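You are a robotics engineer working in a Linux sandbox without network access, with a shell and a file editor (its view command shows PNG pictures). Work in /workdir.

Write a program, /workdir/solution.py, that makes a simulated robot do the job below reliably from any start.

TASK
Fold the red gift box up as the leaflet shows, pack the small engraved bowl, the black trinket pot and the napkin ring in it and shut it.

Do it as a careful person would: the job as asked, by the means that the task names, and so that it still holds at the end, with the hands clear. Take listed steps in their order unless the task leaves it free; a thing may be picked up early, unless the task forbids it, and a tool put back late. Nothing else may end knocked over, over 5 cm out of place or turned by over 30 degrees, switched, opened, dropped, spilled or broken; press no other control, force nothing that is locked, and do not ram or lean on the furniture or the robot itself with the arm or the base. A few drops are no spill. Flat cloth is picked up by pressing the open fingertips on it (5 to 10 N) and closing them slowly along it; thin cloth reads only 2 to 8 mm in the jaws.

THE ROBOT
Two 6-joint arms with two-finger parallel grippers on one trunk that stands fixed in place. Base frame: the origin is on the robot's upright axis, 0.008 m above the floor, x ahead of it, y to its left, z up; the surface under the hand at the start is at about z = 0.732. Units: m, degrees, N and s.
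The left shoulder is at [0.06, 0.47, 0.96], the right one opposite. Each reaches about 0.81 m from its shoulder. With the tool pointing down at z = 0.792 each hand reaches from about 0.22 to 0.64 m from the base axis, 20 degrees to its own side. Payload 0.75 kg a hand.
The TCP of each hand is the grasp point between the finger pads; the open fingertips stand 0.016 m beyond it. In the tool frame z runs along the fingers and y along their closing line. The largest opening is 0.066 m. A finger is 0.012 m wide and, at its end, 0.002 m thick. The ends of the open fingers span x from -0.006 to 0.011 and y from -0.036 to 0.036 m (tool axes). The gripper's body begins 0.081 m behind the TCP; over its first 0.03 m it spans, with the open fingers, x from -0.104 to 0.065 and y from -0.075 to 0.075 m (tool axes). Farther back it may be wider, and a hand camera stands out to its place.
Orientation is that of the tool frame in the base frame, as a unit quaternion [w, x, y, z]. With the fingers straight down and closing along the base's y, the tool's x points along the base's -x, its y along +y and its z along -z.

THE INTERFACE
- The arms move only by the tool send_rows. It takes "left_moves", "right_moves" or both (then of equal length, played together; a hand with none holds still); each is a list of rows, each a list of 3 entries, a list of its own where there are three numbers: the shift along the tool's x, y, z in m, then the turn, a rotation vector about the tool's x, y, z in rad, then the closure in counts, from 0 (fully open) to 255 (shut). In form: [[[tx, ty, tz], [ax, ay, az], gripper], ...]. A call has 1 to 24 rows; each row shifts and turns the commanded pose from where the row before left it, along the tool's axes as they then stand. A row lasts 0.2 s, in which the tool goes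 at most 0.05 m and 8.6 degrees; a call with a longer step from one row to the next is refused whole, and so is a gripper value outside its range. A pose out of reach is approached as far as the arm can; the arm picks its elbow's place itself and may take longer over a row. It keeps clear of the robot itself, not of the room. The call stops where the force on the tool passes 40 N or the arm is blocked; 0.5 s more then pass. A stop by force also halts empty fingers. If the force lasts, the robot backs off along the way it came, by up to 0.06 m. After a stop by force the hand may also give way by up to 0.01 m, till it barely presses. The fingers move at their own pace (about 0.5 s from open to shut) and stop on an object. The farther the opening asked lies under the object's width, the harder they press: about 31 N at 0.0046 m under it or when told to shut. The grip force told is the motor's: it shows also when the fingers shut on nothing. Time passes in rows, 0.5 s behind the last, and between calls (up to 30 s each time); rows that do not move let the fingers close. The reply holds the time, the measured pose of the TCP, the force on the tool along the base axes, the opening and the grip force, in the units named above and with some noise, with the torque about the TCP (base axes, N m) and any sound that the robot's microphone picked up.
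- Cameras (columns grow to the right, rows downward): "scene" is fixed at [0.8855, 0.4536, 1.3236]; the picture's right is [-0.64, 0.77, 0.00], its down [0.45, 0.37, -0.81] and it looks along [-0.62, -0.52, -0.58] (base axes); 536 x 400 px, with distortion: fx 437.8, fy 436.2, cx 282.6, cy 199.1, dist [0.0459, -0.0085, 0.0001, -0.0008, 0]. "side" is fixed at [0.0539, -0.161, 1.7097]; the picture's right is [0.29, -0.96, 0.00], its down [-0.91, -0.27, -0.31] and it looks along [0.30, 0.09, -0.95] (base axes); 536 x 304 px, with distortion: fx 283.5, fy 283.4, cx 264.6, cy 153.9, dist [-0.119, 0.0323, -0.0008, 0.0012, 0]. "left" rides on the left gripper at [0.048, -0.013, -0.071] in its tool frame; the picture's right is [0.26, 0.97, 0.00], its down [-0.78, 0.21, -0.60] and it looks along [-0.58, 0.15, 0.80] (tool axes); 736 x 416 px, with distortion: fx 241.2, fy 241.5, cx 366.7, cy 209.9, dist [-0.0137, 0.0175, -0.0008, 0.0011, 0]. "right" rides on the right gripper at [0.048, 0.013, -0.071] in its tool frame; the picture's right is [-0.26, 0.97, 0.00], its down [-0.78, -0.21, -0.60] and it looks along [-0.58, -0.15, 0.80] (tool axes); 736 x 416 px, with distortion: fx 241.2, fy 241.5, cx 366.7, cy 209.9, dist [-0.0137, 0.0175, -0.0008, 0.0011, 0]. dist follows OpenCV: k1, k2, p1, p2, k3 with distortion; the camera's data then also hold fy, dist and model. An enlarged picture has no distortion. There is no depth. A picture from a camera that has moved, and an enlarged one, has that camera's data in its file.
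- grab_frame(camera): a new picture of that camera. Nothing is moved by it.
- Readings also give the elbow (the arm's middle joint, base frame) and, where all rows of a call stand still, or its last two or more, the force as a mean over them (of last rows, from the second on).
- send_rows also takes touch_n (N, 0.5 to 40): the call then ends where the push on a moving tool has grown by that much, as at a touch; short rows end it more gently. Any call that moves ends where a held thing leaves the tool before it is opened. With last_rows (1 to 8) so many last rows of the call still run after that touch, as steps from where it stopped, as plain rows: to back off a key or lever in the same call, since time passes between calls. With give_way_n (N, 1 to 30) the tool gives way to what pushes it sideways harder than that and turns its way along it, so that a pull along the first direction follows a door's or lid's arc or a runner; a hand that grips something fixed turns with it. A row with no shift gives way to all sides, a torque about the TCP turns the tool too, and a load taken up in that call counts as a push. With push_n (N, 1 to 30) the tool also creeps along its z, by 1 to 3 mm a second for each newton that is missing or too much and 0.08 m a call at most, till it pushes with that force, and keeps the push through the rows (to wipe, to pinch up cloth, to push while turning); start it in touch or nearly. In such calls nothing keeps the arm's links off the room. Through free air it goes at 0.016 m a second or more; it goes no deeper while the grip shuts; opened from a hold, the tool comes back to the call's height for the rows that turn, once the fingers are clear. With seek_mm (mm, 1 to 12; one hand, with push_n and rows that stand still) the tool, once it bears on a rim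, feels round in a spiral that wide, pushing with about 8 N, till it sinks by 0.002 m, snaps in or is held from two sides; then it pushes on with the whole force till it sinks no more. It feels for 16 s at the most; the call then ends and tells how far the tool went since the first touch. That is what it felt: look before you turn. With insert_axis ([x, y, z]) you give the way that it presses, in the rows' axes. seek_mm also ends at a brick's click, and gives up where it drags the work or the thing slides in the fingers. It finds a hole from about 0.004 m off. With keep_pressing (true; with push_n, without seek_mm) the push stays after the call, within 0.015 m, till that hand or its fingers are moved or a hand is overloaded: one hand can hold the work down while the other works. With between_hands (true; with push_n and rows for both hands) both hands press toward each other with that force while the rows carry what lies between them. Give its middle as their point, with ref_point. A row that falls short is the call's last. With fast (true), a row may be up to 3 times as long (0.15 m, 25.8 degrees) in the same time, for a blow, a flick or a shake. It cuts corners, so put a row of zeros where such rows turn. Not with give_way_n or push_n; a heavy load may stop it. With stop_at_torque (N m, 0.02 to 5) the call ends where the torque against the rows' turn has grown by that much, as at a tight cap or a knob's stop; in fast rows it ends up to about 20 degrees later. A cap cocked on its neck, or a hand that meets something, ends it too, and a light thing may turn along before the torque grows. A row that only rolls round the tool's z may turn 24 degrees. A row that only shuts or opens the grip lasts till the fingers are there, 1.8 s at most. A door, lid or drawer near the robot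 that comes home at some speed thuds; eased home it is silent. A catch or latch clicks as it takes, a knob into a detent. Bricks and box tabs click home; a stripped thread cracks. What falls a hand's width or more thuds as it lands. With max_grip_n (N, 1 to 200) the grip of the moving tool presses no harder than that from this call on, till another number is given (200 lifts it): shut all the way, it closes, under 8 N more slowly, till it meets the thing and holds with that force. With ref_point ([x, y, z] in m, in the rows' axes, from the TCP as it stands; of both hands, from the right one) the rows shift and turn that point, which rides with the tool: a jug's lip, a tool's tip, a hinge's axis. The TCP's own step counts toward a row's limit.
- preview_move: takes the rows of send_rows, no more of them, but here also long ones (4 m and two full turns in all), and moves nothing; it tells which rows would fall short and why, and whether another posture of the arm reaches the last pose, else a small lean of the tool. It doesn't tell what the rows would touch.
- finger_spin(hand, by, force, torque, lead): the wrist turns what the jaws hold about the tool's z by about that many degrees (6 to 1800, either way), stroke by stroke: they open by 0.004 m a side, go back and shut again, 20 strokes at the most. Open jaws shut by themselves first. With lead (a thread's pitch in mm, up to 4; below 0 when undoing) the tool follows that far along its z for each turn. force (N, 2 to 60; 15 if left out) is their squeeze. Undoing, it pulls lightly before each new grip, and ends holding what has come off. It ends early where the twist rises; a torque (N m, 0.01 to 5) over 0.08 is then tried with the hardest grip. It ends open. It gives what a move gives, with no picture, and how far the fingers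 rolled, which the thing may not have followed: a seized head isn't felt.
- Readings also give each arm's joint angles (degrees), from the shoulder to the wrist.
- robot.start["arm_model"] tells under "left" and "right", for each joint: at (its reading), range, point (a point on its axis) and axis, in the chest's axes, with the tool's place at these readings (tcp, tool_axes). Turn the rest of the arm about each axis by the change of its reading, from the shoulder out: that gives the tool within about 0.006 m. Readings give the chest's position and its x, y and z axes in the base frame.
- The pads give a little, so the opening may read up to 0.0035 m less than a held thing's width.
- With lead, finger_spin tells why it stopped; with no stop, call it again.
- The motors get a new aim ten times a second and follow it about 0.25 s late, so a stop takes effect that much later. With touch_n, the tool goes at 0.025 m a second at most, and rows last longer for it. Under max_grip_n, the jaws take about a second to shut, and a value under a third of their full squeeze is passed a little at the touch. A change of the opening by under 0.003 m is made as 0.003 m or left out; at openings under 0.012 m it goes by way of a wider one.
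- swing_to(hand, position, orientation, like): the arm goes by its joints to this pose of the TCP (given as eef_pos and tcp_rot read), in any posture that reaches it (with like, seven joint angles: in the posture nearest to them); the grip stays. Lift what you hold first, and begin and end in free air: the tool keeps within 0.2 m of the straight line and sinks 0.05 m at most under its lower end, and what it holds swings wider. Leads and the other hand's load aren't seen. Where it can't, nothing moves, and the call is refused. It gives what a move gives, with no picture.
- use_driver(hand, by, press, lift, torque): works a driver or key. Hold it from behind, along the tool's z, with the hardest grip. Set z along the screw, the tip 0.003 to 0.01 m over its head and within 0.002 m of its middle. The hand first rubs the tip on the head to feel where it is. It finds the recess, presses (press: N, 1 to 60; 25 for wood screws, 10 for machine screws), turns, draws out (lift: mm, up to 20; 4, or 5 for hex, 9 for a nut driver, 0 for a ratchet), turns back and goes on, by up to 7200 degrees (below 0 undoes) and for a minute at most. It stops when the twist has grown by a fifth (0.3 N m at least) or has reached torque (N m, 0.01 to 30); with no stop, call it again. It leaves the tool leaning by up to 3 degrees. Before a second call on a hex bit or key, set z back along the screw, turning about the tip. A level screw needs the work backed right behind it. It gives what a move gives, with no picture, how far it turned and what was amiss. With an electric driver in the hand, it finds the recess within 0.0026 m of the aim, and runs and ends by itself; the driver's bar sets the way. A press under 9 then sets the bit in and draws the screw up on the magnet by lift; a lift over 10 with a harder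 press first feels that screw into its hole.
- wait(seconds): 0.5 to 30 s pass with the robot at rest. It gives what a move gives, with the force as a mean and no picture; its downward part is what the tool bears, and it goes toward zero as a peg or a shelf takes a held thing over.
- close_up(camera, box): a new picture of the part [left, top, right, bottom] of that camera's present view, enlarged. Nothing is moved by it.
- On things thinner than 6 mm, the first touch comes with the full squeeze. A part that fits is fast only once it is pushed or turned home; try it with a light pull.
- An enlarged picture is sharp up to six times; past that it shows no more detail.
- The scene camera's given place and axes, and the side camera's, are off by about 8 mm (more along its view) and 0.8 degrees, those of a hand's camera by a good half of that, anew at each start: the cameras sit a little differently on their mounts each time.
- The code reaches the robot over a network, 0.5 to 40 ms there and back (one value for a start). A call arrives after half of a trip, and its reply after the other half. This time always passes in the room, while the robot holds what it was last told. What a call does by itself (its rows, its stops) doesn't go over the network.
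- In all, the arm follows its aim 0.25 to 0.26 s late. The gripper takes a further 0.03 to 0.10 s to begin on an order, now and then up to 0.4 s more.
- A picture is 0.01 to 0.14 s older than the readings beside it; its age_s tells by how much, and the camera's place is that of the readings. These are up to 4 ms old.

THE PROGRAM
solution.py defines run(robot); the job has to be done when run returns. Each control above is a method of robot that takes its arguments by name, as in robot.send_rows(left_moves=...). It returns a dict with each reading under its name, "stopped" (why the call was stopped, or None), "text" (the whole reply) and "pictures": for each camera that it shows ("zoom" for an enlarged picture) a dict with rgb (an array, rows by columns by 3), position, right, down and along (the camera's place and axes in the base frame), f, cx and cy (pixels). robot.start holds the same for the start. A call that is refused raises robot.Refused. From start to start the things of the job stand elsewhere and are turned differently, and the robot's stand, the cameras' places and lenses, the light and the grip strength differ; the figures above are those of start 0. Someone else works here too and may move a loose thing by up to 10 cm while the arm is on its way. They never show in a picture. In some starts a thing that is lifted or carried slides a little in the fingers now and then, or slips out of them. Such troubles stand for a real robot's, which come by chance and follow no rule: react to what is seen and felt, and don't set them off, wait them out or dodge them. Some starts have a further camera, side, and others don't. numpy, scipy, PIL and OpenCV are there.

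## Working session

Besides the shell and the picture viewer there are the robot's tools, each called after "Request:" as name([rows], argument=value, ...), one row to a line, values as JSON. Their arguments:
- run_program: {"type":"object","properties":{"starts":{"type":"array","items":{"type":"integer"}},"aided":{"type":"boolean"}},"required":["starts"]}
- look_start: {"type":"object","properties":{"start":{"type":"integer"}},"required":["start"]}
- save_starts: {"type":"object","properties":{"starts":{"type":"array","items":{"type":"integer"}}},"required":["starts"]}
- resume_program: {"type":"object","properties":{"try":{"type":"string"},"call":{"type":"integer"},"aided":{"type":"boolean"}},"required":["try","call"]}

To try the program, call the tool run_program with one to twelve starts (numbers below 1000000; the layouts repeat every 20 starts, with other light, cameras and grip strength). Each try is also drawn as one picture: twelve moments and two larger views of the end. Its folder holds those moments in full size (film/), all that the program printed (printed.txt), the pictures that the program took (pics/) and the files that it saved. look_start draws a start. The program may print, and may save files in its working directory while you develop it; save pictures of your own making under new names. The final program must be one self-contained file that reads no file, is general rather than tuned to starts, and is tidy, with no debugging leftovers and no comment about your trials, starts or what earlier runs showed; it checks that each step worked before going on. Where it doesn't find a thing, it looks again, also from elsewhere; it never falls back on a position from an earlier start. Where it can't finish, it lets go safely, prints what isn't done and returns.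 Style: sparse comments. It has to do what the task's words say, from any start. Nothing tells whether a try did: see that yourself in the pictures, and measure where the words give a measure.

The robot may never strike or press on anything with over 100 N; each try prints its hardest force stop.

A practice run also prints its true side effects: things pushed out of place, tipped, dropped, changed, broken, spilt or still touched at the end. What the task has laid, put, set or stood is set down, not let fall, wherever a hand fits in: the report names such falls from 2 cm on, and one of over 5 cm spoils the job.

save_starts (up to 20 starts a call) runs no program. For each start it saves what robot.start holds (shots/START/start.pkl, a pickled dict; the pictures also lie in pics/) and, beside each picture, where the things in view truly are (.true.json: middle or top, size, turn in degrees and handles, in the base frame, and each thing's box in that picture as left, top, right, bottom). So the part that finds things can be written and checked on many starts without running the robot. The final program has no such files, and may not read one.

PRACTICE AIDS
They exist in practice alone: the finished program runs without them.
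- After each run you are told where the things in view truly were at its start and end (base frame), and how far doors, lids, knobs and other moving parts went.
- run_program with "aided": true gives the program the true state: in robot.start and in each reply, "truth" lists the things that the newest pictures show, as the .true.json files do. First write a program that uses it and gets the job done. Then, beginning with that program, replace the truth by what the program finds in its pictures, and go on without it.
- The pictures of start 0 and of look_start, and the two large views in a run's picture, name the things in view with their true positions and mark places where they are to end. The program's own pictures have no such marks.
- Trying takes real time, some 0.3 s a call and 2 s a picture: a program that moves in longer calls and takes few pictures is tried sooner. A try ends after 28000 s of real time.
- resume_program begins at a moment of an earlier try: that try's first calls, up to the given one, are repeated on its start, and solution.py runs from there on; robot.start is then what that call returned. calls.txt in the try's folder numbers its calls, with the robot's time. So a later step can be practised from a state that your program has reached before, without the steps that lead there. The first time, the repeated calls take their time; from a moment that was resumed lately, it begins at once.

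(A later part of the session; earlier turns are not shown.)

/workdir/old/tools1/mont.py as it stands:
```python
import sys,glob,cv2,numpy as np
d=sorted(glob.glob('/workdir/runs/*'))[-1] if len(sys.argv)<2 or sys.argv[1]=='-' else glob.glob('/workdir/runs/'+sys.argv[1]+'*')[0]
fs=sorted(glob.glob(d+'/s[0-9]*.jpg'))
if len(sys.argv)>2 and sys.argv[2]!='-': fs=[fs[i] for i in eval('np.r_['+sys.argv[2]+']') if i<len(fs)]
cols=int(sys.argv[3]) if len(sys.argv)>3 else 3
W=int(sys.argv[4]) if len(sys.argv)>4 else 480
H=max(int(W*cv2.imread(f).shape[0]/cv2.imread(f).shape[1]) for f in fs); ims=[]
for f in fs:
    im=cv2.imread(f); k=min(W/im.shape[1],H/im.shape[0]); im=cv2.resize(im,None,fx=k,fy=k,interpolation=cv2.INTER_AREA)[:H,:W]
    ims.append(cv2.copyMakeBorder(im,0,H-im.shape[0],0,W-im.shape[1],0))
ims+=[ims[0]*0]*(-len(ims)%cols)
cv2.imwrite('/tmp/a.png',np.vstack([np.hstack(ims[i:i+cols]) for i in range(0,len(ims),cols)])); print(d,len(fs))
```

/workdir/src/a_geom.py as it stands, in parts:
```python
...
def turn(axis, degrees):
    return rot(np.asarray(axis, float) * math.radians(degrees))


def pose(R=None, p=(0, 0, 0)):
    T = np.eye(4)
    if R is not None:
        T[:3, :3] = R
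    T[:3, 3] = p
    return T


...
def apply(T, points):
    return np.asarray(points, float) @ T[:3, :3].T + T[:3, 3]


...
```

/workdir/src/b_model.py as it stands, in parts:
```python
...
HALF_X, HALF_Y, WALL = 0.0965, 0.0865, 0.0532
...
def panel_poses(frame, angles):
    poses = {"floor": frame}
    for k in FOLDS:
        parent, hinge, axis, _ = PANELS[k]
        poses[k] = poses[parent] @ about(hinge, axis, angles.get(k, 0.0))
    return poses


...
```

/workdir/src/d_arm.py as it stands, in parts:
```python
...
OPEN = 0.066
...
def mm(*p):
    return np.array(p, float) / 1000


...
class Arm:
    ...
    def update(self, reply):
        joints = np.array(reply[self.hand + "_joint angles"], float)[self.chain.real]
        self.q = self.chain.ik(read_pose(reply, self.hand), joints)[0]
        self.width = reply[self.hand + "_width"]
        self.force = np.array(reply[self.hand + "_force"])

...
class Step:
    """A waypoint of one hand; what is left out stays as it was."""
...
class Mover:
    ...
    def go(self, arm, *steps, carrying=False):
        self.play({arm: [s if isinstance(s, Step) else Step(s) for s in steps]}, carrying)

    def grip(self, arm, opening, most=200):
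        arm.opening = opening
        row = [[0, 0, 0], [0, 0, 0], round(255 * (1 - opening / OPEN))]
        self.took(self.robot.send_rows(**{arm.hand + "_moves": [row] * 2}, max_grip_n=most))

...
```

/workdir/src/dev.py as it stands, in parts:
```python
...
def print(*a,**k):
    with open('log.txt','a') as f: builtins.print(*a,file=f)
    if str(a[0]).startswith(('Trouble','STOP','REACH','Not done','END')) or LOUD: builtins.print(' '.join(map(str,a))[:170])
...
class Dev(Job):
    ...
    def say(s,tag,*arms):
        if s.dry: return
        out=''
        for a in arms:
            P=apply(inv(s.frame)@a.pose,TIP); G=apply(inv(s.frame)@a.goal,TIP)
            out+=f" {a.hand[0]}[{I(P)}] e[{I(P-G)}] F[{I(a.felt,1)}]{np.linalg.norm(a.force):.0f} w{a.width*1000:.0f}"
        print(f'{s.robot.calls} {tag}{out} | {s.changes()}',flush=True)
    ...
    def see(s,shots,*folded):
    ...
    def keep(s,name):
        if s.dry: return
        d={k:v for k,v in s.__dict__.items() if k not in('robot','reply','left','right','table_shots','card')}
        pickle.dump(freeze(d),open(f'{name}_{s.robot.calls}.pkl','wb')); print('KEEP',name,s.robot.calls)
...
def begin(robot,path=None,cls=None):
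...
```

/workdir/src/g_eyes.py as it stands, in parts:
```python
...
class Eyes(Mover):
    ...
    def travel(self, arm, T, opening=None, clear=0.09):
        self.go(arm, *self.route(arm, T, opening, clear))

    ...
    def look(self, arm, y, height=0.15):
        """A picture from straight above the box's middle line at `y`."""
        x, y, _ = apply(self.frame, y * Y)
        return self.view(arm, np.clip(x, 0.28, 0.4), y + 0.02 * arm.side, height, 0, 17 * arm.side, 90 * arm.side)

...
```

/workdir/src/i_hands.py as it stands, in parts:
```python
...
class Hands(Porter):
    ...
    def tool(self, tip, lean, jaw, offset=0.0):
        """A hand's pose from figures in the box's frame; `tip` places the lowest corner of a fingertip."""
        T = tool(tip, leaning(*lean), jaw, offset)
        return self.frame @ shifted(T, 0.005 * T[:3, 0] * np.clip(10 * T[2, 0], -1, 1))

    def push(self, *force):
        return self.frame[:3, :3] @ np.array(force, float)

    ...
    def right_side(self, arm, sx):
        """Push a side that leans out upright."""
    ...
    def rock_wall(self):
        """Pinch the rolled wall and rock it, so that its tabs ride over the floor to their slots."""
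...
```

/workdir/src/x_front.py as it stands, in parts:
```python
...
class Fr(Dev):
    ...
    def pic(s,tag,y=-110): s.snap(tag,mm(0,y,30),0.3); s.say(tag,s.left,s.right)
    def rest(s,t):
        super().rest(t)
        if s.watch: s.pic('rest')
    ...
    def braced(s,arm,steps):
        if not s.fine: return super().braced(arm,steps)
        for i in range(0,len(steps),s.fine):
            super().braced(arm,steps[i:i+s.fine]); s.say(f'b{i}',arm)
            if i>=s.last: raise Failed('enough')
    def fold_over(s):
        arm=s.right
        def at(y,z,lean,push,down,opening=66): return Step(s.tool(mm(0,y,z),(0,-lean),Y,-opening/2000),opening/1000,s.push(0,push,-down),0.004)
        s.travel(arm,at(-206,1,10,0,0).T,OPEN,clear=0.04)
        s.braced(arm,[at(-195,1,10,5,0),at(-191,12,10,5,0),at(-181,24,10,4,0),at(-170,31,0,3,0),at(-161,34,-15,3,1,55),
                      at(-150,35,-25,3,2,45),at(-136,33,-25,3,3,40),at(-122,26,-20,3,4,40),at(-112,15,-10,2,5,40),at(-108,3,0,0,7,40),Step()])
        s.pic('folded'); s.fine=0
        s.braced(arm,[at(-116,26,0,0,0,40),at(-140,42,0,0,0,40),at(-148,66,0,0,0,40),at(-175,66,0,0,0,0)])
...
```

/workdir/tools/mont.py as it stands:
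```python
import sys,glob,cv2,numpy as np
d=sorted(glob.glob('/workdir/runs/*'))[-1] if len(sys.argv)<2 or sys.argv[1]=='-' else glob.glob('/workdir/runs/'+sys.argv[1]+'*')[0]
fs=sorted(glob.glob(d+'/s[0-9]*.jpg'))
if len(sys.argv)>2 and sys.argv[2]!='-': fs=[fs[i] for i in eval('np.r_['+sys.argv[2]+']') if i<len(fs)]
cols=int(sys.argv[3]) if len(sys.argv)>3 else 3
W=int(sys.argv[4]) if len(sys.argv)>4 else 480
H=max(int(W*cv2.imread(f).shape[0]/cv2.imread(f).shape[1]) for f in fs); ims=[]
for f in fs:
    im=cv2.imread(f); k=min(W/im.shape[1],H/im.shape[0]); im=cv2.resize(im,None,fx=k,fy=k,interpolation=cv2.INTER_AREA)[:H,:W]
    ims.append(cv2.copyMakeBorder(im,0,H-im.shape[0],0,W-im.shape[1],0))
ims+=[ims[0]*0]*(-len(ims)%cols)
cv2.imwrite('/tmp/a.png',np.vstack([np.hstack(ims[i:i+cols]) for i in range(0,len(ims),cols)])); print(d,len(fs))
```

Request:
resume_program(try="086_start204", call=296, aided=true)

```text
start 204: the program ran to its end; ended at 611 s after 21 calls; force stops 1, the hardest at 45 N; side effects: bx box is still touched; bx box inner is still touched; picture: runs/088_start204/film.png
truly, at the start (base frame, m): red gift box middle [0.415, 0.158, 0.745], turned 16.0 degrees; small engraved bowl middle [0.299, -0.177, 0.756], turned -69.0 degrees; red gift box inside top [0.414, 0.16, 0.746], turned 16.0 degrees; black trinket pot middle [0.413, -0.122, 0.754], turned -136.0 degrees; napkin ring middle [0.62, -0.077, 0.755], turned -170.0 degrees; red gift box back wall middle [0.384, 0.267, 0.745], turned to -0.0 degrees (shut 90.0, open 0.0); red gift box right back ear middle [0.502, 0.3, 0.745], turned to 0.0 degrees (shut 90.0, open 0.0); red gift box right side middle [0.533, 0.192, 0.745], turned to 0.0 degrees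 (shut 90.0, open 0.0); red gift box left back ear middle [0.265, 0.232, 0.745], turned to 0.0 degrees (shut 90.0, open 0.0); red gift box left side middle [0.296, 0.124, 0.745], turned to 0.0 degrees (shut 90.0, open 0.0); red gift box lid middle [0.354, 0.371, 0.745], turned to 0.0 degrees (shut 90.0, open 0.0); red gift box front wall middle [0.446, 0.049, 0.745], turned to -0.0 degrees (shut 90.0, open 0.0); red gift box left front ear middle [0.327, 0.016, 0.745], turned to -0.0 degrees (shut 90.0, open 0.0); red gift box right lid wing middle [0.461, 0.405, 0.745], turned to 0.0 degrees (shut 90.0, open 0.0); red gift box left lid wing middle [0.245, 0.343, 0.745], turned to 0.0 degrees (shut 90.0, open 0.0); red gift box wall top middle [0.454, 0.02, 0.745], turned to -0.0 degrees (shut 90.0, open 0.0)
truly, at the end (base frame, m): red gift box middle [0.359, -0.007, 0.745], turned 0.0 degrees; small engraved bowl middle [0.326, -0.381, 0.756], turned -64.0 degrees; red gift box inside top [0.359, -0.005, 0.746], turned 0.0 degrees; black trinket pot middle [0.469, -0.373, 0.754], turned -135.0 degrees; napkin ring middle [0.383, -0.472, 0.755], turned 69.0 degrees; red gift box wall top middle [0.36, -0.15, 0.747], turned to 12.3 degrees (shut 90.0, open 0.0); red gift box inner wall middle [0.36, -0.142, 0.771], turned to 101.5 degrees (shut 90.0, open 0.0); red gift box front wall middle [0.36, -0.12, 0.745], turned to 1.2 degrees (shut 90.0, open 0.0); red gift box back wall middle [0.358, 0.107, 0.745], turned to 0.0 degrees (shut 90.0, open 0.0); red gift box left back ear middle [0.288, 0.078, 0.775], turned to 85.9 degrees (shut 90.0, open 0.0); red gift box right back ear middle [0.436, 0.078, 0.779], turned to 87.5 degrees (shut 90.0, open 0.0); red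 gift box right front ear middle [0.437, -0.089, 0.779], turned to 90.0 degrees (shut 90.0, open 0.0); red gift box left front ear middle [0.289, -0.092, 0.775], turned to 86.2 degrees (shut 90.0, open 0.0); red gift box left side middle [0.26, -0.007, 0.771], turned to 83.6 degrees (shut 90.0, open 0.0); red gift box right side middle [0.464, -0.006, 0.77], turned to 71.7 degrees (shut 90.0, open 0.0); red gift box lid middle [0.358, 0.215, 0.745], turned to -0.0 degrees (shut 90.0, open 0.0)
truly, parts that move: red gift box back wall turns from 90 (shut) to 0 (open) degrees: -0 at the start, -0 to -0 on the way, 0 at the end; red gift box right back ear turns from 90 (shut) to 0 (open) degrees: 0 at the start, 0 to 87.5 on the way, 87.5 at the end; red gift box right side turns from 90 (shut) to 0 (open) degrees: 0 at the start, 0 to 71.7 on the way, 71.7 at the end; red gift box left back ear turns from 90 (shut) to 0 (open) degrees: 0 at the start, 0 to 85.9 on the way, 85.9 at the end; red gift box left side turns from 90 (shut) to 0 (open) degrees: 0 at the start, 0 to 83.6 on the way, 83.6 at the end; red gift box lid turns from 90 (shut) to 0 (open) degrees: 0 at the start, 0 to 0 on the way, -0 at the end; red gift box front wall turns from 90 (shut) to 0 (open) degrees: -0 at the start, -0 to 5.4 on the way, 1.2 at the end; red gift box left front ear turns from 90 (shut) to 0 (open) degrees: -0 at the start, -0 to 86.2 on the way, 86.2 at the end
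STOP stopped in row 2 (right hand): the force on the tool passed its limit at 45 N (the readings are from after the
Trouble stopped in row 2 (right hand): the force on the tool passed its limit at 45 N (the readings are from after the stop); the commanded pose is now the measured one
```

```bash
cd /workdir && tail -n +2 runs/088_start204/log.txt | cut -c1-170; python3 tools/mont.py 088
```

```text
299 b1 r[2,-161,14] e[2,-2,-4] F[-2,4,0]13 w66 | I=16 T=3
300 b2 r[4,-150,27] e[4,-1,-3] F[-2,2,-2]8 w66 | F=3 I=26 T=11
301 b3 r[4,-137,31] e[4,0,0] F[-2,2,3]13 w66 | F=5 I=41 T=15
302 b4 r[4,-134,26] e[4,1,0] F[-2,3,10]11 w55 | F=4 I=60
303 b5 r[3,-127,23] e[3,2,-3] F[-1,3,3]12 w44 | F=2 I=81
304 b6 r[4,-116,20] e[4,1,-4] F[-1,4,1]14 w40 | I=99 T=14
305 b7 r[3,-102,15] e[3,1,-4] F[-1,2,-3]8 w40 | F=3 I=128
306 b8 r[2,-91,7] e[2,2,-4] F[-1,0,-11]8 w39 | F=0 I=153 T=13
307 b9 r[1,-88,3] e[1,0,0] F[0,2,-17]8 w39 | I=154 T=25
308 b10 r[1,-88,3] e[1,0,0] F[0,1,-15]7 w39 | T=26
309 folded l[-3,56,3] e[-2,1,-1] F[0,-1,-23]30 w0 r[1,-88,3] e[1,0,0] F[0,1,-15]7 w39 | 
KEEP q 311
315 ridge8 l[-3,56,3] e[-2,2,-1] F[0,-6,-26]34 w0 r[3,-150,-3] e[3,-5,-3] F[-3,9,1]31 w0 | F=1 I=98 T=11
316 ridge14 l[-3,57,3] e[-1,2,-1] F[0,-11,-25]37 w0 r[4,-149,-2] e[4,-4,-2] F[-3,14,3]36 w0 | I=108 T=15
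STOP stopped in row 2 (right hand): the force on the tool passed its limit at 45 N (the readings are from after the
Trouble stopped in row 2 (right hand): the force on the tool passed its limit at 45 N (the readings are from after the stop); the commanded pose is now the measured one
/workdir/runs/088_start204 1
```

```bash
cd /workdir
python3 - <<'E'
p='src/x_front.py'; s=open(p).read()
a=s.index("    def fold_over(s):")
s=s[:a]+'''    def raise_front(s):
        arm=s.right
        def at(y,z,push=0): return Step(s.tool(mm(0,y,z),(0,-28),Y),0.0,s.push(0,push,0),0.004)
        s.travel(arm,at(-209,1).T,0.0,clear=0.04)
        s.braced(arm,[at(-197,1,4),at(-189,21,4),at(-175,48,3),at(-133,84,2),at(-101,93,2),at(-80,93,1)])
        s.say('raised',arm)
        s.braced(arm,[at(-105,90),at(-135,80),at(-165,65)])
    def crease_top(s):
        arm=s.right
        def at(front,top,off=0.0,opening=0.0):
            along=turn(-X,front+top)@Y
            T=s.frame@tool(-HALF_Y*Y+turn(-X,front)@(-WALL*Y)-off*along,along,Y)
            return Step(T,opening,speed=0.006)
        s.travel(arm,at(45,10,0.07).T,0.05,clear=0.11)
        s.go(arm,at(45,10,0,0.05),at(52,3,0,0.02),Step())
        s.grip(arm,0.0); s.pic('pinched')
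        for f,t in((45,20),(35,40),(25,60),(18,80),(15,95)):
            s.go(arm,at(f,t)); s.say(f'bend{f},{t}',arm)
        s.pic('bent')
        s.go(arm,at(25,50))
        s.grip(arm,0.04)
        s.go(arm,at(25,50,0.07,0.04)); s.pic('left')
'''
open(p,'w').write(s)
E
cat > src/x.py <<'E'
from x_front import *  # BUILD-DROP
def run(robot):
    s=begin(robot,'086_start204/p',Fr)
    try:
        s.raise_front()
        s.angles.update(front=35,top=8,inner=14); s.doubts.update(top=8,inner=8)
        s.see([s.look(s.right,-0.1,0.17)],'front'); s.keep('q')
        s.crease_top()
        s.angles.update(front=25,top=45,inner=10)
        s.see([s.look(s.right,-0.1,0.17)],'front')
        s.keep('r')
    except Failed as e: print('Trouble',e)
E
./bf
```

```text
(no output)
```

Request:
resume_program(try="086_start204", call=296, aided=true)

```text
start 204: the program ran to its end; ended at 631 s after 25 calls; force stops 0; side effects: bx box is still touched; picture: runs/089_start204/film.png
truly, at the start (base frame, m): red gift box middle [0.415, 0.158, 0.745], turned 16.0 degrees; small engraved bowl middle [0.299, -0.177, 0.756], turned -69.0 degrees; red gift box inside top [0.414, 0.16, 0.746], turned 16.0 degrees; black trinket pot middle [0.413, -0.122, 0.754], turned -136.0 degrees; napkin ring middle [0.62, -0.077, 0.755], turned -170.0 degrees; red gift box back wall middle [0.384, 0.267, 0.745], turned to -0.0 degrees (shut 90.0, open 0.0); red gift box right back ear middle [0.502, 0.3, 0.745], turned to 0.0 degrees (shut 90.0, open 0.0); red gift box right side middle [0.533, 0.192, 0.745], turned to 0.0 degrees (shut 90.0, open 0.0); red gift box left back ear middle [0.265, 0.232, 0.745], turned to 0.0 degrees (shut 90.0, open 0.0);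 red gift box left side middle [0.296, 0.124, 0.745], turned to 0.0 degrees (shut 90.0, open 0.0); red gift box lid middle [0.354, 0.371, 0.745], turned to 0.0 degrees (shut 90.0, open 0.0); red gift box front wall middle [0.446, 0.049, 0.745], turned to -0.0 degrees (shut 90.0, open 0.0); red gift box left front ear middle [0.327, 0.016, 0.745], turned to -0.0 degrees (shut 90.0, open 0.0); red gift box right lid wing middle [0.461, 0.405, 0.745], turned to 0.0 degrees (shut 90.0, open 0.0); red gift box left lid wing middle [0.245, 0.343, 0.745], turned to 0.0 degrees (shut 90.0, open 0.0); red gift box wall top middle [0.454, 0.02, 0.745], turned to -0.0 degrees (shut 90.0, open 0.0)
truly, at the end (base frame, m): red gift box middle [0.359, -0.007, 0.745], turned 0.0 degrees; small engraved bowl middle [0.326, -0.381, 0.756], turned -64.0 degrees; red gift box inside top [0.359, -0.006, 0.746], turned 0.0 degrees; black trinket pot middle [0.469, -0.373, 0.754], turned -135.0 degrees; napkin ring middle [0.383, -0.472, 0.755], turned 69.0 degrees; red gift box back wall middle [0.358, 0.106, 0.745], turned to 0.0 degrees (shut 90.0, open 0.0); red gift box left back ear middle [0.288, 0.077, 0.775], turned to 85.9 degrees (shut 90.0, open 0.0); red gift box right back ear middle [0.435, 0.078, 0.779], turned to 87.5 degrees (shut 90.0, open 0.0); red gift box left side middle [0.26, -0.008, 0.771], turned to 83.6 degrees (shut 90.0, open 0.0); red gift box right side middle [0.464, -0.007, 0.77], turned to 71.7 degrees (shut 90.0, open 0.0); red gift box inner wall middle [0.36, -0.148, 0.801], turned to 16.5 degrees (shut 90.0, open 0.0); red gift box wall top middle [0.36, -0.143, 0.772], turned to 37.3 degrees (shut 90.0, open 0.0); red gift box lid middle [0.357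, 0.214, 0.745], turned to -0.0 degrees (shut 90.0, open 0.0); red gift box left front ear middle [0.289, -0.093, 0.775], turned to 86.3 degrees (shut 90.0, open 0.0); red gift box right front ear middle [0.437, -0.09, 0.779], turned to 90.0 degrees (shut 90.0, open 0.0); red gift box front wall middle [0.36, -0.118, 0.757], turned to 27.0 degrees (shut 90.0, open 0.0)
truly, parts that move: red gift box back wall turns from 90 (shut) to 0 (open) degrees: -0 at the start, -0 to -0 on the way, 0 at the end; red gift box right back ear turns from 90 (shut) to 0 (open) degrees: 0 at the start, 0 to 87.5 on the way, 87.5 at the end; red gift box right side turns from 90 (shut) to 0 (open) degrees: 0 at the start, 0 to 71.7 on the way, 71.7 at the end; red gift box left back ear turns from 90 (shut) to 0 (open) degrees: 0 at the start, 0 to 85.9 on the way, 85.9 at the end; red gift box left side turns from 90 (shut) to 0 (open) degrees: 0 at the start, 0 to 83.6 on the way, 83.6 at the end; red gift box lid turns from 90 (shut) to 0 (open) degrees: 0 at the start, 0 to 0 on the way, -0 at the end; red gift box front wall turns from 90 (shut) to 0 (open) degrees: -0 at the start, -0 to 75.9 on the way, 27 at the end; red gift box left front ear turns from 90 (shut) to 0 (open) degrees: -0 at the start, -0 to 87.2 on the way, 86.3 at the end
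```

```bash
cd /workdir && cat runs/089_start204/log.txt | cut -c1-170; python3 tools/mont.py 089
```

```text
300 raised r[2,-80,92] e[2,0,-1] F[-3,-2,0]8 w0 | F=76 I=38 T=9 bowl=326,-381,756 box=359,-7,745y0 fBE=88 fFE=90 fS=72 nBE=86 nFE=87 nS=84 pot=469,-373,754 ring=383,-472,
304 see 0.92 369,-4,743y0 F34 T11 I13 | F=36 I=22 T=1 nFE=86
KEEP q 304
309 pinched l[-3,56,3] e[-2,1,-1] F[0,-1,-20]31 w0 r[2,-120,41] e[2,-1,-1] F[-1,2,-3]3 w2 | F=53 I=10 T=-3
310 bend45,20 r[3,-123,39] e[3,1,1] F[-2,0,-4]9 w2 | F=49 I=12 T=9
311 bend35,40 r[3,-129,32] e[3,1,2] F[-1,0,-8]13 w3 | F=38 I=18 T=24
312 bend25,60 r[3,-134,25] e[3,1,3] F[0,0,-5]11 w3 | F=29 I=20 T=42
313 bend18,80 r[3,-137,19] e[3,0,2] F[-1,0,5]13 w3 | F=21 I=22 T=62
314 bend15,95 r[3,-137,18] e[3,1,4] F[-1,1,3]13 w3 | F=20 T=75
315 bent l[-3,56,3] e[-2,1,-1] F[0,-1,-20]30 w0 r[3,-137,18] e[3,1,4] F[-1,1,3]13 w3 | 
319 left l[-3,56,3] e[-2,1,-1] F[0,-1,-20]31 w0 r[0,-154,86] e[0,-1,-4] F[-1,-2,1]4 w40 | F=27 I=16 T=37
321 see 0.91 369,-4,743y0 F25 T47 I8 | 
KEEP r 321
/workdir/runs/089_start204 3
```

View /tmp/a.png

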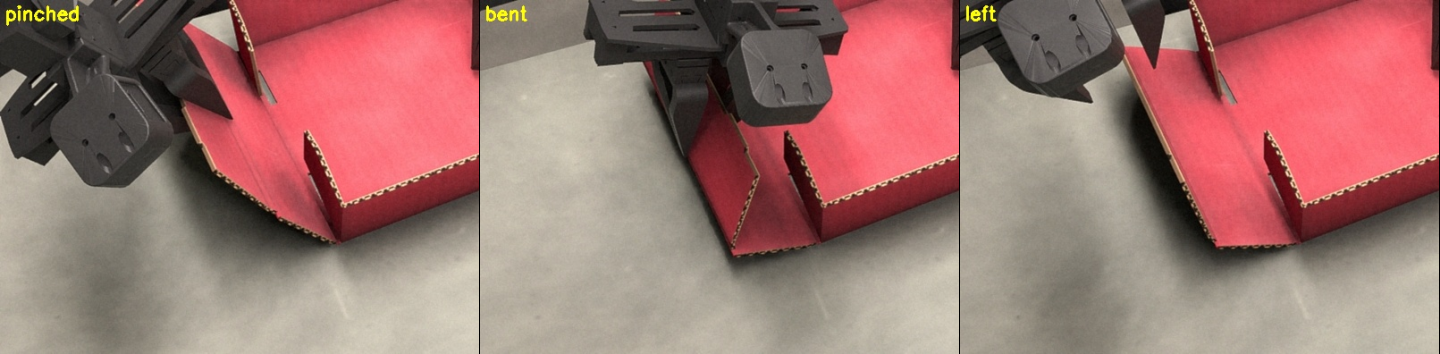

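```bash
cd /workdir
python3 - <<'E'
p='src/x_front.py'; s=open(p).read()
a=s.index("    def crease_top(s):")
s=s[:a]+'''    def crease_top(s):
        arm=s.right
        def at(front,top,off=0.0,opening=0.0):
            along=turn(-X,front+top)@Y
            T=s.frame@tool(-HALF_Y*Y+turn(-X,front)@(-WALL*Y)-(off-0.002)*along,along,Y)
            return Step(T,opening,speed=0.006)
        s.travel(arm,at(45,10,0.07).T,0.05,clear=0.11)
        s.go(arm,at(45,10,0,0.05),at(52,3,0,0.02),Step())
        s.grip(arm,0.0); s.say('pinched',arm)
        s.go(arm,at(35,35),at(20,70),at(8,100),at(4,122),Step()); s.rest(7); s.pic('bent')
        s.go(arm,at(10,90),at(18,66))
        s.grip(arm,0.04)
        s.go(arm,at(18,66,0.07,0.04)); s.say('left')
    def roll(s):
        arm=s.right
        def at(front,up=44,lean=52,opening=66,down=0):
            tip=turn(-X,front)@mm(53,-up,-1.6)-HALF_Y*Y
            return Step(s.tool(tip,(0,-lean),Y,-opening/2000),opening/1000,s.push(0,2,-down),0.004)
        start=s.angles['front']-8
        s.travel(arm,at(start).T@pose(None,-0.045*Z),OPEN,clear=0.11)
        s.braced(arm,[at(f) for f in np.linspace(start,84,7)]); s.pic('up')
        for st in (at(84,44,52,42),at(86,44,25,38),at(88,44,0,38,2),at(88,30,0,34,4),at(88,20,0,28,4),at(88,14,0,22,4)):
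            s.braced(arm,[st]); s.say('roll',arm)
        s.pic('rolled'); s.keep('s')
        s.grip(arm,0.0); s.say('gripped',arm)
'''
open(p,'w').write(s)
E
cat > src/x.py <<'E'
from x_front import *  # BUILD-DROP
def run(robot):
    s=begin(robot,'089_start204/q',Fr)
    try:
        s.crease_top()
        s.angles.update(front=25,top=55,inner=15)
        s.see([s.look(s.right,-0.1,0.17)],'front')
        s.keep('r')
        s.roll()
        s.watch=True
        s.rock_wall(); s.say('rocked',s.right)
        s.grip(s.right,0.0,5); s.rest(3)
    except Failed as e: print('Trouble',e)
E
./bf
```

```text
(no output)
```

Request:
resume_program(try="089_start204", call=304, aided=true)

```text
start 204: the program ran to its end; ended at 664 s after 23 calls; force stops 1, the hardest at 47 N; side effects: bx box is still touched; bx box roll is still touched; picture: runs/090_start204/film.png
truly, at the start (base frame, m): red gift box middle [0.415, 0.158, 0.745], turned 16.0 degrees; small engraved bowl middle [0.299, -0.177, 0.756], turned -69.0 degrees; red gift box inside top [0.414, 0.16, 0.746], turned 16.0 degrees; black trinket pot middle [0.413, -0.122, 0.754], turned -136.0 degrees; napkin ring middle [0.62, -0.077, 0.755], turned -170.0 degrees; red gift box back wall middle [0.384, 0.267, 0.745], turned to -0.0 degrees (shut 90.0, open 0.0); red gift box right back ear middle [0.502, 0.3, 0.745], turned to 0.0 degrees (shut 90.0, open 0.0); red gift box right side middle [0.533, 0.192, 0.745], turned to 0.0 degrees (shut 90.0, open 0.0); red gift box left back ear middle [0.265, 0.232, 0.745], turned to 0.0 degrees (shut 90.0, open 0.0); red gift box left side middle [0.296, 0.124, 0.745], turned to 0.0 degrees (shut 90.0, open 0.0); red gift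 box lid middle [0.354, 0.371, 0.745], turned to 0.0 degrees (shut 90.0, open 0.0); red gift box front wall middle [0.446, 0.049, 0.745], turned to -0.0 degrees (shut 90.0, open 0.0); red gift box left front ear middle [0.327, 0.016, 0.745], turned to -0.0 degrees (shut 90.0, open 0.0); red gift box right lid wing middle [0.461, 0.405, 0.745], turned to 0.0 degrees (shut 90.0, open 0.0); red gift box left lid wing middle [0.245, 0.343, 0.745], turned to 0.0 degrees (shut 90.0, open 0.0); red gift box wall top middle [0.454, 0.02, 0.745], turned to -0.0 degrees (shut 90.0, open 0.0)
truly, at the end (base frame, m): red gift box middle [0.36, -0.007, 0.745], turned 1.0 degrees; small engraved bowl middle [0.326, -0.381, 0.756], turned -64.0 degrees; red gift box inside top [0.36, -0.005, 0.746], turned 1.0 degrees; black trinket pot middle [0.469, -0.373, 0.754], turned -135.0 degrees; napkin ring middle [0.383, -0.472, 0.755], turned 69.0 degrees; red gift box right front ear middle [0.43, -0.085, 0.773], turned to 98.3 degrees (shut 90.0, open 0.0); red gift box back wall middle [0.358, 0.106, 0.745], turned to 0.0 degrees (shut 90.0, open 0.0); red gift box wall top middle [0.361, -0.089, 0.799], turned to 77.7 degrees (shut 90.0, open 0.0); red gift box inner wall middle [0.361, -0.06, 0.797], turned to 15.6 degrees (shut 90.0, open 0.0); red gift box left back ear middle [0.29, 0.077, 0.773], turned to 85.9 degrees (shut 90.0, open 0.0); red gift box right back ear middle [0.427, 0.079, 0.773], turned to 87.4 degrees (shut 90.0, open 0.0); red gift box front wall middle [0.361, -0.093, 0.772], turned to 90.7 degrees (shut 90.0, open 0.0); red gift box right side middle [0.457, -0.005, 0.772], turned to 87.6 degrees (shut 90.0, open 0.0); red gift box left side middle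 [0.262, -0.008, 0.772], turned to 87.4 degrees (shut 90.0, open 0.0); red gift box left front ear middle [0.292, -0.087, 0.773], turned to 97.4 degrees (shut 90.0, open 0.0); red gift box lid middle [0.356, 0.214, 0.745], turned to -0.0 degrees (shut 90.0, open 0.0)
truly, parts that move: red gift box back wall turns from 90 (shut) to 0 (open) degrees: -0 at the start, -0 to -0 on the way, 0 at the end; red gift box right back ear turns from 90 (shut) to 0 (open) degrees: 0 at the start, 0 to 87.5 on the way, 87.4 at the end; red gift box right side turns from 90 (shut) to 0 (open) degrees: 0 at the start, 0 to 88.2 on the way, 87.6 at the end; red gift box left back ear turns from 90 (shut) to 0 (open) degrees: 0 at the start, 0 to 85.9 on the way, 85.9 at the end; red gift box left side turns from 90 (shut) to 0 (open) degrees: 0 at the start, 0 to 87.4 on the way, 87.4 at the end; red gift box lid turns from 90 (shut) to 0 (open) degrees: 0 at the start, 0 to 0 on the way, -0 at the end; red gift box front wall turns from 90 (shut) to 0 (open) degrees: -0 at the start, -0 to 90.7 on the way, 90.7 at the end; red gift box left front ear turns from 90 (shut) to 0 (open) degrees: -0 at the start, -0 to 97.4 on the way, 97.4 at the end
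STOP stopped in row 3 (right hand): the force on the tool passed its limit at 47 N (the readings are from after the
Trouble stopped in row 3 (right hand): the force on the tool passed its limit at 47 N (the readings are from after the stop); the commanded pose is now the measured one
```

```bash
cd /workdir && cat runs/090_start204/log.txt | cut -c1-170; python3 tools/mont.py 090 :3
```

```text
308 pinched r[2,-118,40] e[2,0,0] F[0,2,-4]3 w2 | F=55 I=8 T=-2 bowl=326,-381,756 box=359,-7,745y0 fBE=88 fFE=90 fS=72 nBE=86 nFE=86 nS=84 pot=469,-373,754 ring=383,-472,
312 bent l[-3,56,3] e[-2,1,-1] F[0,-1,-20]31 w0 r[2,-139,5] e[2,2,3] F[1,1,-1]13 w3 | F=5 I=24 T=103
315 left | F=16 I=16 T=60
317 see 0.72 369,-8,743y0 F21 | 
KEEP r 317
322 up l[-3,61,3] e[-1,2,-1] F[-1,-2,-17]35 w0 r[56,-70,76] e[3,2,7] F[0,4,-5]14 w66 | F=84 T=56 box=360,-7,745y1 fFE=104 fS=73 nFE=89
323 roll r[55,-73,71] e[2,7,11] F[0,-2,0]11 w41 | F=85 I=17 T=55
324 roll r[57,-67,64] e[4,7,12] F[-1,1,-8]17 w38 | T=59 fFE=105 fS=75
325 roll r[57,-64,55] e[4,6,11] F[-2,-2,2]12 w39 | F=84 I=28 T=69 fFE=113 fS=85 nS=85
326 roll r[57,-60,55] e[4,12,25] F[3,1,-22]28 w33 | F=91 I=16 T=77 fBE=87 fFE=119 fS=88 nFE=97 nS=87
STOP stopped in row 3 (right hand): the force on the tool passed its limit at 47 N (the readings are from after the
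Trouble stopped in row 3 (right hand): the force on the tool passed its limit at 47 N (the readings are from after the stop); the commanded pose is now the measured one
/workdir/runs/090_start204 2
```

View /tmp/a.png

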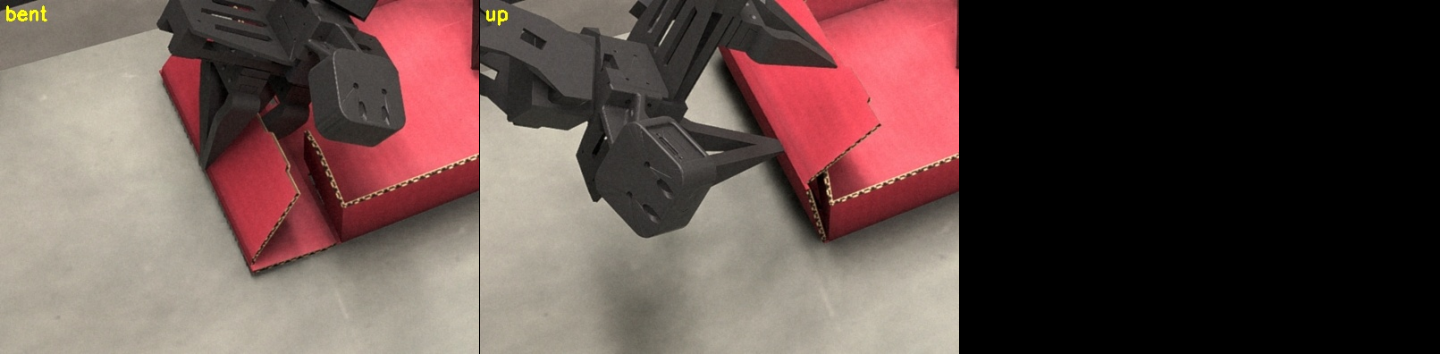

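```bash
cd /workdir && python3 - <<'E'
p='src/x_front.py'; s=open(p).read()
a=s.index("    def roll(s):")
s=s[:a]+'''    def right_side(s,arm,sx):
        def at(x,push=0): return Step(s.tool(mm(sx*(x-33),62*arm.side,38),(0,14*arm.side),-arm.side*X),force=s.push(-sx*push,0,0),speed=0.004)
        s.travel(arm,at(125).T,OPEN,clear=0.1)
        s.braced(arm,[at(96,5),Step(),Step()]); s.say('side',arm)
        s.rest(7); s.say('side',arm)
        s.braced(arm,[at(112)]); s.say('side',arm)
    def roll(s):
        arm=s.right
        def at(y,z,lean,opening=0,push=0,down=0):
            return Step(s.tool(mm(53,y,z),((28-lean)/7,-lean),Y,opening/2000),opening/1000,s.push(0,push,-down),0.004)
        def on(front,off=0):
            _,y,z=1000*apply(panel_poses(np.eye(4),dict(front=front,top=58,inner=16))['inner'],mm(0,-179,-3.6-off))
            return at(y,z,28,0,1.5)
        start=s.angles['front']
        s.travel(arm,on(start,14).T,0.0,clear=0.11)
        s.braced(arm,[on(f) for f in np.linspace(start,83,7)]); s.pic('up')
        for st in (at(-58,73,4,0),at(-57,71,4,50),at(-52,56,4,52,0,2),at(-52,42,4,39,0,3),at(-57,30,2,32,0,4),at(-61,20,0,28,0,4),at(-65,14,0,24,0,4)):
            s.braced(arm,[st]); s.say('roll',arm)
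        s.pic('rolled'); s.keep('s')
        s.grip(arm,0.0); s.say('gripped',arm)
'''
s=s.replace("s.pic('bent')","s.say('bent')")
open(p,'w').write(s)
E
cat > src/x.py <<'E'
from x_front import *  # BUILD-DROP
def run(robot):
    s=begin(robot,'090_start204/r',Fr)
    try:
        for sx in (1,-1): s.right_side(s.right,sx)
        s.see([s.look(s.right,-0.04,0.17)],'front')
        s.keep('r')
        s.roll()
        s.watch=True
        s.rock_wall(); s.say('rocked',s.right)
        s.grip(s.right,0.0,5); s.rest(3)
    except Failed as e: print('Trouble',e)
E
./bf
```

```text
(no output)
```

Request:
resume_program(try="090_start204", call=317, aided=true)

```text
start 204: the program ran to its end; ended at 697 s after 25 calls; force stops 0; side effects: bx box is still touched; bx box right front ear is still touched; picture: runs/091_start204/film.png
truly, at the start (base frame, m): red gift box middle [0.415, 0.158, 0.745], turned 16.0 degrees; small engraved bowl middle [0.299, -0.177, 0.756], turned -69.0 degrees; red gift box inside top [0.414, 0.16, 0.746], turned 16.0 degrees; black trinket pot middle [0.413, -0.122, 0.754], turned -136.0 degrees; napkin ring middle [0.62, -0.077, 0.755], turned -170.0 degrees; red gift box back wall middle [0.384, 0.267, 0.745], turned to -0.0 degrees (shut 90.0, open 0.0); red gift box right back ear middle [0.502, 0.3, 0.745], turned to 0.0 degrees (shut 90.0, open 0.0); red gift box right side middle [0.533, 0.192, 0.745], turned to 0.0 degrees (shut 90.0, open 0.0); red gift box left back ear middle [0.265, 0.232, 0.745], turned to 0.0 degrees (shut 90.0, open 0.0); red gift box left side middle [0.296, 0.124, 0.745], turned to 0.0 degrees (shut 90.0, open 0.0); red gift box lid middle [0.354, 0.371, 0.745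], turned to 0.0 degrees (shut 90.0, open 0.0); red gift box front wall middle [0.446, 0.049, 0.745], turned to -0.0 degrees (shut 90.0, open 0.0); red gift box left front ear middle [0.327, 0.016, 0.745], turned to -0.0 degrees (shut 90.0, open 0.0); red gift box right lid wing middle [0.461, 0.405, 0.745], turned to 0.0 degrees (shut 90.0, open 0.0); red gift box left lid wing middle [0.245, 0.343, 0.745], turned to 0.0 degrees (shut 90.0, open 0.0); red gift box wall top middle [0.454, 0.02, 0.745], turned to -0.0 degrees (shut 90.0, open 0.0)
truly, at the end (base frame, m): red gift box middle [0.36, -0.006, 0.745], turned 1.0 degrees; small engraved bowl middle [0.326, -0.381, 0.756], turned -64.0 degrees; red gift box inside top [0.36, -0.004, 0.746], turned 1.0 degrees; black trinket pot middle [0.469, -0.373, 0.754], turned -135.0 degrees; napkin ring middle [0.383, -0.472, 0.755], turned 69.0 degrees; red gift box right front ear middle [0.431, -0.086, 0.773], turned to 93.6 degrees (shut 90.0, open 0.0); red gift box back wall middle [0.358, 0.107, 0.745], turned to 0.0 degrees (shut 90.0, open 0.0); red gift box front wall middle [0.362, -0.117, 0.756], turned to 23.9 degrees (shut 90.0, open 0.0); red gift box left back ear middle [0.29, 0.078, 0.773], turned to 85.9 degrees (shut 90.0, open 0.0); red gift box right back ear middle [0.427, 0.08, 0.773], turned to 87.4 degrees (shut 90.0, open 0.0); red gift box wall top middle [0.363, -0.141, 0.77], turned to 59.6 degrees (shut 90.0, open 0.0); red gift box inner wall middle [0.363, -0.135, 0.798], turned to 22.1 degrees (shut 90.0, open 0.0); red gift box right side middle [0.458, -0.004, 0.772], turned to 86.3 degrees (shut 90.0, open 0.0); red gift box left side middle [0.263, -0.008, 0.772], turned to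 87.7 degrees (shut 90.0, open 0.0); red gift box left front ear middle [0.294, -0.093, 0.773], turned to 86.3 degrees (shut 90.0, open 0.0); red gift box lid middle [0.355, 0.215, 0.745], turned to -0.0 degrees (shut 90.0, open 0.0)
truly, parts that move: red gift box back wall turns from 90 (shut) to 0 (open) degrees: -0 at the start, -0 to -0 on the way, 0 at the end; red gift box right back ear turns from 90 (shut) to 0 (open) degrees: 0 at the start, 0 to 87.5 on the way, 87.4 at the end; red gift box right side turns from 90 (shut) to 0 (open) degrees: 0 at the start, 0 to 92 on the way, 86.3 at the end; red gift box left back ear turns from 90 (shut) to 0 (open) degrees: 0 at the start, 0 to 85.9 on the way, 85.9 at the end; red gift box left side turns from 90 (shut) to 0 (open) degrees: 0 at the start, 0 to 92 on the way, 87.7 at the end; red gift box lid turns from 90 (shut) to 0 (open) degrees: 0 at the start, 0 to 0 on the way, -0 at the end; red gift box front wall turns from 90 (shut) to 0 (open) degrees: -0 at the start, -0 to 54.6 on the way, 23.9 at the end; red gift box left front ear turns from 90 (shut) to 0 (open) degrees: -0 at the start, -0 to 87.8 on the way, 86.3 at the end
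Trouble the inner wall won't lie against the front wall
```

```bash
cd /workdir && cat runs/091_start204/log.txt | cut -c1-150; python3 tools/mont.py 091 :3
```

```text
319 side r[61,-57,37] e[-2,0,-2] F[-4,1,-8]17 w66 | F=16 I=16 T=60 bowl=326,-381,756 box=359,-7,745y0 fBE=88 fFE=90 fS=92 nBE=86 nFE=86 nS=84 pot=469,
320 side r[60,-57,38] e[-3,0,-2] F[-4,0,-4]12 w66 | box=359,-8,745y0
321 side r[81,-58,38] e[2,-1,-1] F[-1,-2,2]9 w66 | fS=86
323 side r[-66,-57,38] e[-3,0,-1] F[4,-4,15]20 w66 | box=359,-7,745y1 nS=92
324 side r[-64,-57,38] e[-1,0,-1] F[4,-3,10]16 w66 | box=360,-6,745y1 nFE=88
325 side r[-75,-56,38] e[4,1,-1] F[-1,2,-8]7 w66 | nFE=86 nS=88
327 see 0.79 372,-2,743y1 F20 fS72 | fBE=87
KEEP r 327
332 up l[-5,55,3] e[-2,2,-1] F[0,-2,-16]32 w0 r[55,-57,74] e[2,2,1] F[-1,1,-2]8 w0 | F=25 I=22
333 roll r[51,-58,72] e[1,0,-1] F[-1,-1,1]12 w0 | 
334 roll r[52,-80,69] e[2,2,0] F[0,1,-8]11 w50 | 
335 roll r[50,-78,53] e[0,0,-1] F[1,2,-7]8 w53 | F=24
336 roll r[50,-72,36] e[0,-1,-5] F[0,0,-2]10 w39 | 
337 roll r[48,-75,22] e[-1,-2,-7] F[-1,-1,5]11 w32 | 
338 roll r[49,-77,13] e[-1,-2,-7] F[-1,-1,2]11 w29 | 
339 roll r[49,-78,9] e[0,-1,-6] F[0,0,-10]4 w24 | 
340 rolled l[-5,55,3] e[-2,2,-1] F[-1,0,-10]31 w0 r[49,-78,9] e[0,-1,-6] F[0,0,-10]4 w24 | 
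KEEP s 340
341 gripped r[49,-81,8] e[0,-4,-6] F[0,1,-10]10 w2 | fFE=94
Trouble the inner wall won't lie against the front wall
/workdir/runs/091_start204 2
```

```bash
cd /workdir
python3 - <<'E'
p='src/x_front.py'; s=open(p).read()
a=s.index("    def roll(s):")
s=s[:a]+'''    def roll(s):
        arm=s.right
        def at(front,up=45,lean=52,opening=66,down=0):
            tip=turn(-X,front)@mm(20,-up,-1.6)-HALF_Y*Y
            return Step(s.tool(tip,(0,-lean),Y,-opening/2000),opening/1000,s.push(0,front/60,-down),0.004)
        s.travel(arm,at(2,75,42).T,OPEN,clear=0.11)
        s.braced(arm,[at(f,45,42+f/8) for f in np.linspace(2,82,8)]); s.pic('up')
        for st in (at(82,45,52,42),at(82,44,25,38),at(79,40,2,42,2),at(87,38,0,38,2),at(88,28,0,34,4),at(88,20,0,28,4),at(88,14,0,22,4)):
            s.braced(arm,[st]); s.say('roll',arm)
        s.pic('rolled'); s.keep('s')
        s.grip(arm,0.0); s.say('gripped',arm)
'''
open(p,'w').write(s)
E
cat > src/x.py <<'E'
from x_front import *  # BUILD-DROP
def run(robot):
    s=begin(robot,'091_start204/r',Fr)
    try:
        s.roll()
        s.watch=True
        s.rock_wall(); s.say('rocked',s.right)
        s.grip(s.right,0.0,5); s.rest(3)
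    except Failed as e: print('Trouble',e)
E
./bf
```

```text
(no output)
```

Request:
resume_program(try="091_start204", call=327, aided=true)

```text
start 204: the program ran to its end; ended at 710 s after 20 calls; force stops 0; side effects: bx box is still touched; bx box front is still touched; bx box inner is still touched; picture: runs/092_start204/film.png
truly, at the start (base frame, m): red gift box middle [0.415, 0.158, 0.745], turned 16.0 degrees; small engraved bowl middle [0.299, -0.177, 0.756], turned -69.0 degrees; red gift box inside top [0.414, 0.16, 0.746], turned 16.0 degrees; black trinket pot middle [0.413, -0.122, 0.754], turned -136.0 degrees; napkin ring middle [0.62, -0.077, 0.755], turned -170.0 degrees; red gift box back wall middle [0.384, 0.267, 0.745], turned to -0.0 degrees (shut 90.0, open 0.0); red gift box right back ear middle [0.502, 0.3, 0.745], turned to 0.0 degrees (shut 90.0, open 0.0); red gift box right side middle [0.533, 0.192, 0.745], turned to 0.0 degrees (shut 90.0, open 0.0); red gift box left back ear middle [0.265, 0.232, 0.745], turned to 0.0 degrees (shut 90.0, open 0.0); red gift box left side middle [0.296, 0.124, 0.745], turned to 0.0 degrees (shut 90.0, open 0.0); red gift box lid middle [0.354, 0.371, 0.745], turned to 0.0 degrees (shut 90.0, open 0.0); red gift box front wall middle [0.446, 0.049, 0.745], turned to -0.0 degrees (shut 90.0, open 0.0); red gift box left front ear middle [0.327, 0.016, 0.745], turned to -0.0 degrees (shut 90.0, open 0.0); red gift box right lid wing middle [0.461, 0.405, 0.745], turned to 0.0 degrees (shut 90.0, open 0.0); red gift box left lid wing middle [0.245, 0.343, 0.745], turned to 0.0 degrees (shut 90.0, open 0.0); red gift box wall top middle [0.454, 0.02, 0.745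], turned to -0.0 degrees (shut 90.0, open 0.0)
truly, at the end (base frame, m): red gift box middle [0.363, 0.001, 0.75], turned 2.0 degrees; small engraved bowl middle [0.326, -0.381, 0.756], turned -64.0 degrees; red gift box inside top [0.363, 0.003, 0.751], turned 2.0 degrees; black trinket pot middle [0.469, -0.373, 0.754], turned -135.0 degrees; napkin ring middle [0.383, -0.472, 0.755], turned 69.0 degrees; red gift box inner wall middle [0.366, -0.078, 0.783], turned to 108.7 degrees (shut 90.0, open 0.0); red gift box front wall middle [0.367, -0.084, 0.781], turned to 89.9 degrees (shut 90.0, open 0.0); red gift box wall top middle [0.367, -0.079, 0.808], turned to 71.4 degrees (shut 90.0, open 0.0); red gift box right front ear middle [0.434, -0.078, 0.781], turned to 89.6 degrees (shut 90.0, open 0.0); red gift box back wall middle [0.359, 0.114, 0.745], turned to 3.2 degrees (shut 90.0, open 0.0); red gift box left back ear middle [0.292, 0.085, 0.772], turned to 85.8 degrees (shut 90.0, open 0.0); red gift box right back ear middle [0.428, 0.089, 0.772], turned to 87.4 degrees (shut 90.0, open 0.0); red gift box left front ear middle [0.299, -0.084, 0.782], turned to 89.6 degrees (shut 90.0, open 0.0); red gift box right side middle [0.46, 0.006, 0.776], turned to 88.4 degrees (shut 90.0, open 0.0); red gift box left side middle [0.266, -0.002, 0.776], turned to 88.4 degrees (shut 90.0, open 0.0); red gift box lid middle [0.355, 0.222, 0.745], turned to -0.0 degrees (shut 90.0, open 0.0)
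truly, parts that move: red gift box back wall turns from 90 (shut) to 0 (open) degrees: -0 at the start, -0 to 3.2 on the way, 3.2 at the end; red gift box right back ear turns from 90 (shut) to 0 (open) degrees: 0 at the start, 0 to 87.5 on the way, 87.4 at the end; red gift box right side turns from 90 (shut) to 0 (open) degrees: 0 at the start, 0 to 92 on the way, 88.4 at the end; red gift box left back ear turns from 90 (shut) to 0 (open) degrees: 0 at the start, 0 to 85.9 on the way, 85.8 at the end; red gift box left side turns from 90 (shut) to 0 (open) degrees: 0 at the start, 0 to 92 on the way, 88.4 at the end; red gift box lid turns from 90 (shut) to 0 (open) degrees: 0 at the start, 0 to 0 on the way, -0 at the end; red gift box front wall turns from 90 (shut) to 0 (open) degrees: -0 at the start, -0 to 90.5 on the way, 89.9 at the end; red gift box left front ear turns from 90 (shut) to 0 (open) degrees: -0 at the start, -0 to 91.2 on the way, 89.6 at the end
STOP stopped in row 3 (right hand): the held thing left the tool; the commanded pose is now the measured one
STOP stopped in row 2 (right hand): the held thing left the tool; the commanded pose is now the measured one
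```

```bash
cd /workdir && cat runs/092_start204/log.txt | cut -c1-150; python3 tools/mont.py 092 :3
```

```text
332 up l[-5,56,3] e[-2,3,-1] F[0,-2,-16]27 w0 r[21,-76,67] e[1,-2,-4] F[1,6,1]9 w66 | F=82 I=16 T=60 bowl=326,-381,756 box=360,-6,745y1 fBE=87 fFE=90 
333 roll r[23,-81,61] e[3,1,0] F[0,1,0]2 w42 | F=86 I=17 T=59
334 roll r[23,-76,52] e[3,1,0] F[0,3,-9]10 w39 | F=84 I=22 T=67
335 roll r[22,-73,40] e[2,2,1] F[-1,-1,0]9 w42 | F=86 I=32 T=84 fFE=92 fS=90 nS=89
336 roll r[22,-70,38] e[2,1,0] F[-2,-1,9]11 w39 | F=88 I=33 T=86 fFE=91 fS=89 nFE=90
337 roll r[22,-71,27] e[2,1,-1] F[-1,0,-9]7 w35 | F=90 I=37 T=97 fFE=93 fS=90 nFE=91 nS=90
STOP stopped in row 3 (right hand): the held thing left the tool; the commanded pose is now the measured one
338 roll r[22,-75,17] e[2,0,-3] F[0,0,-5]3 w27 | I=55 T=98 fFE=91 nFE=90
STOP stopped in row 2 (right hand): the held thing left the tool; the commanded pose is now the measured one
339 roll r[23,-77,17] e[3,1,3] F[0,0,-5]6 w21 | F=89 I=65 T=96 box=360,-5,745y1 fFE=90
340 rolled l[-5,56,3] e[-2,3,-1] F[0,-1,-3]6 w0 r[23,-77,17] e[3,1,3] F[0,0,-5]6 w21 | 
KEEP s 340
341 gripped r[23,-77,17] e[3,1,3] F[0,0,-5]6 w21 | T=95
344 rocked r[27,-75,28] e[0,0,3] F[1,0,1]8 w9 | B=3 F=90 I=109 T=72 box=363,1,749y2t3 fS=88 nS=88
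347 rest l[-3,57,5] e[1,4,1] F[1,-5,-9]7 w0 r[27,-75,28] e[1,1,3] F[2,1,-1]8 w9 | T=71 box=363,1,750y2t3
/workdir/runs/092_start204 3
```

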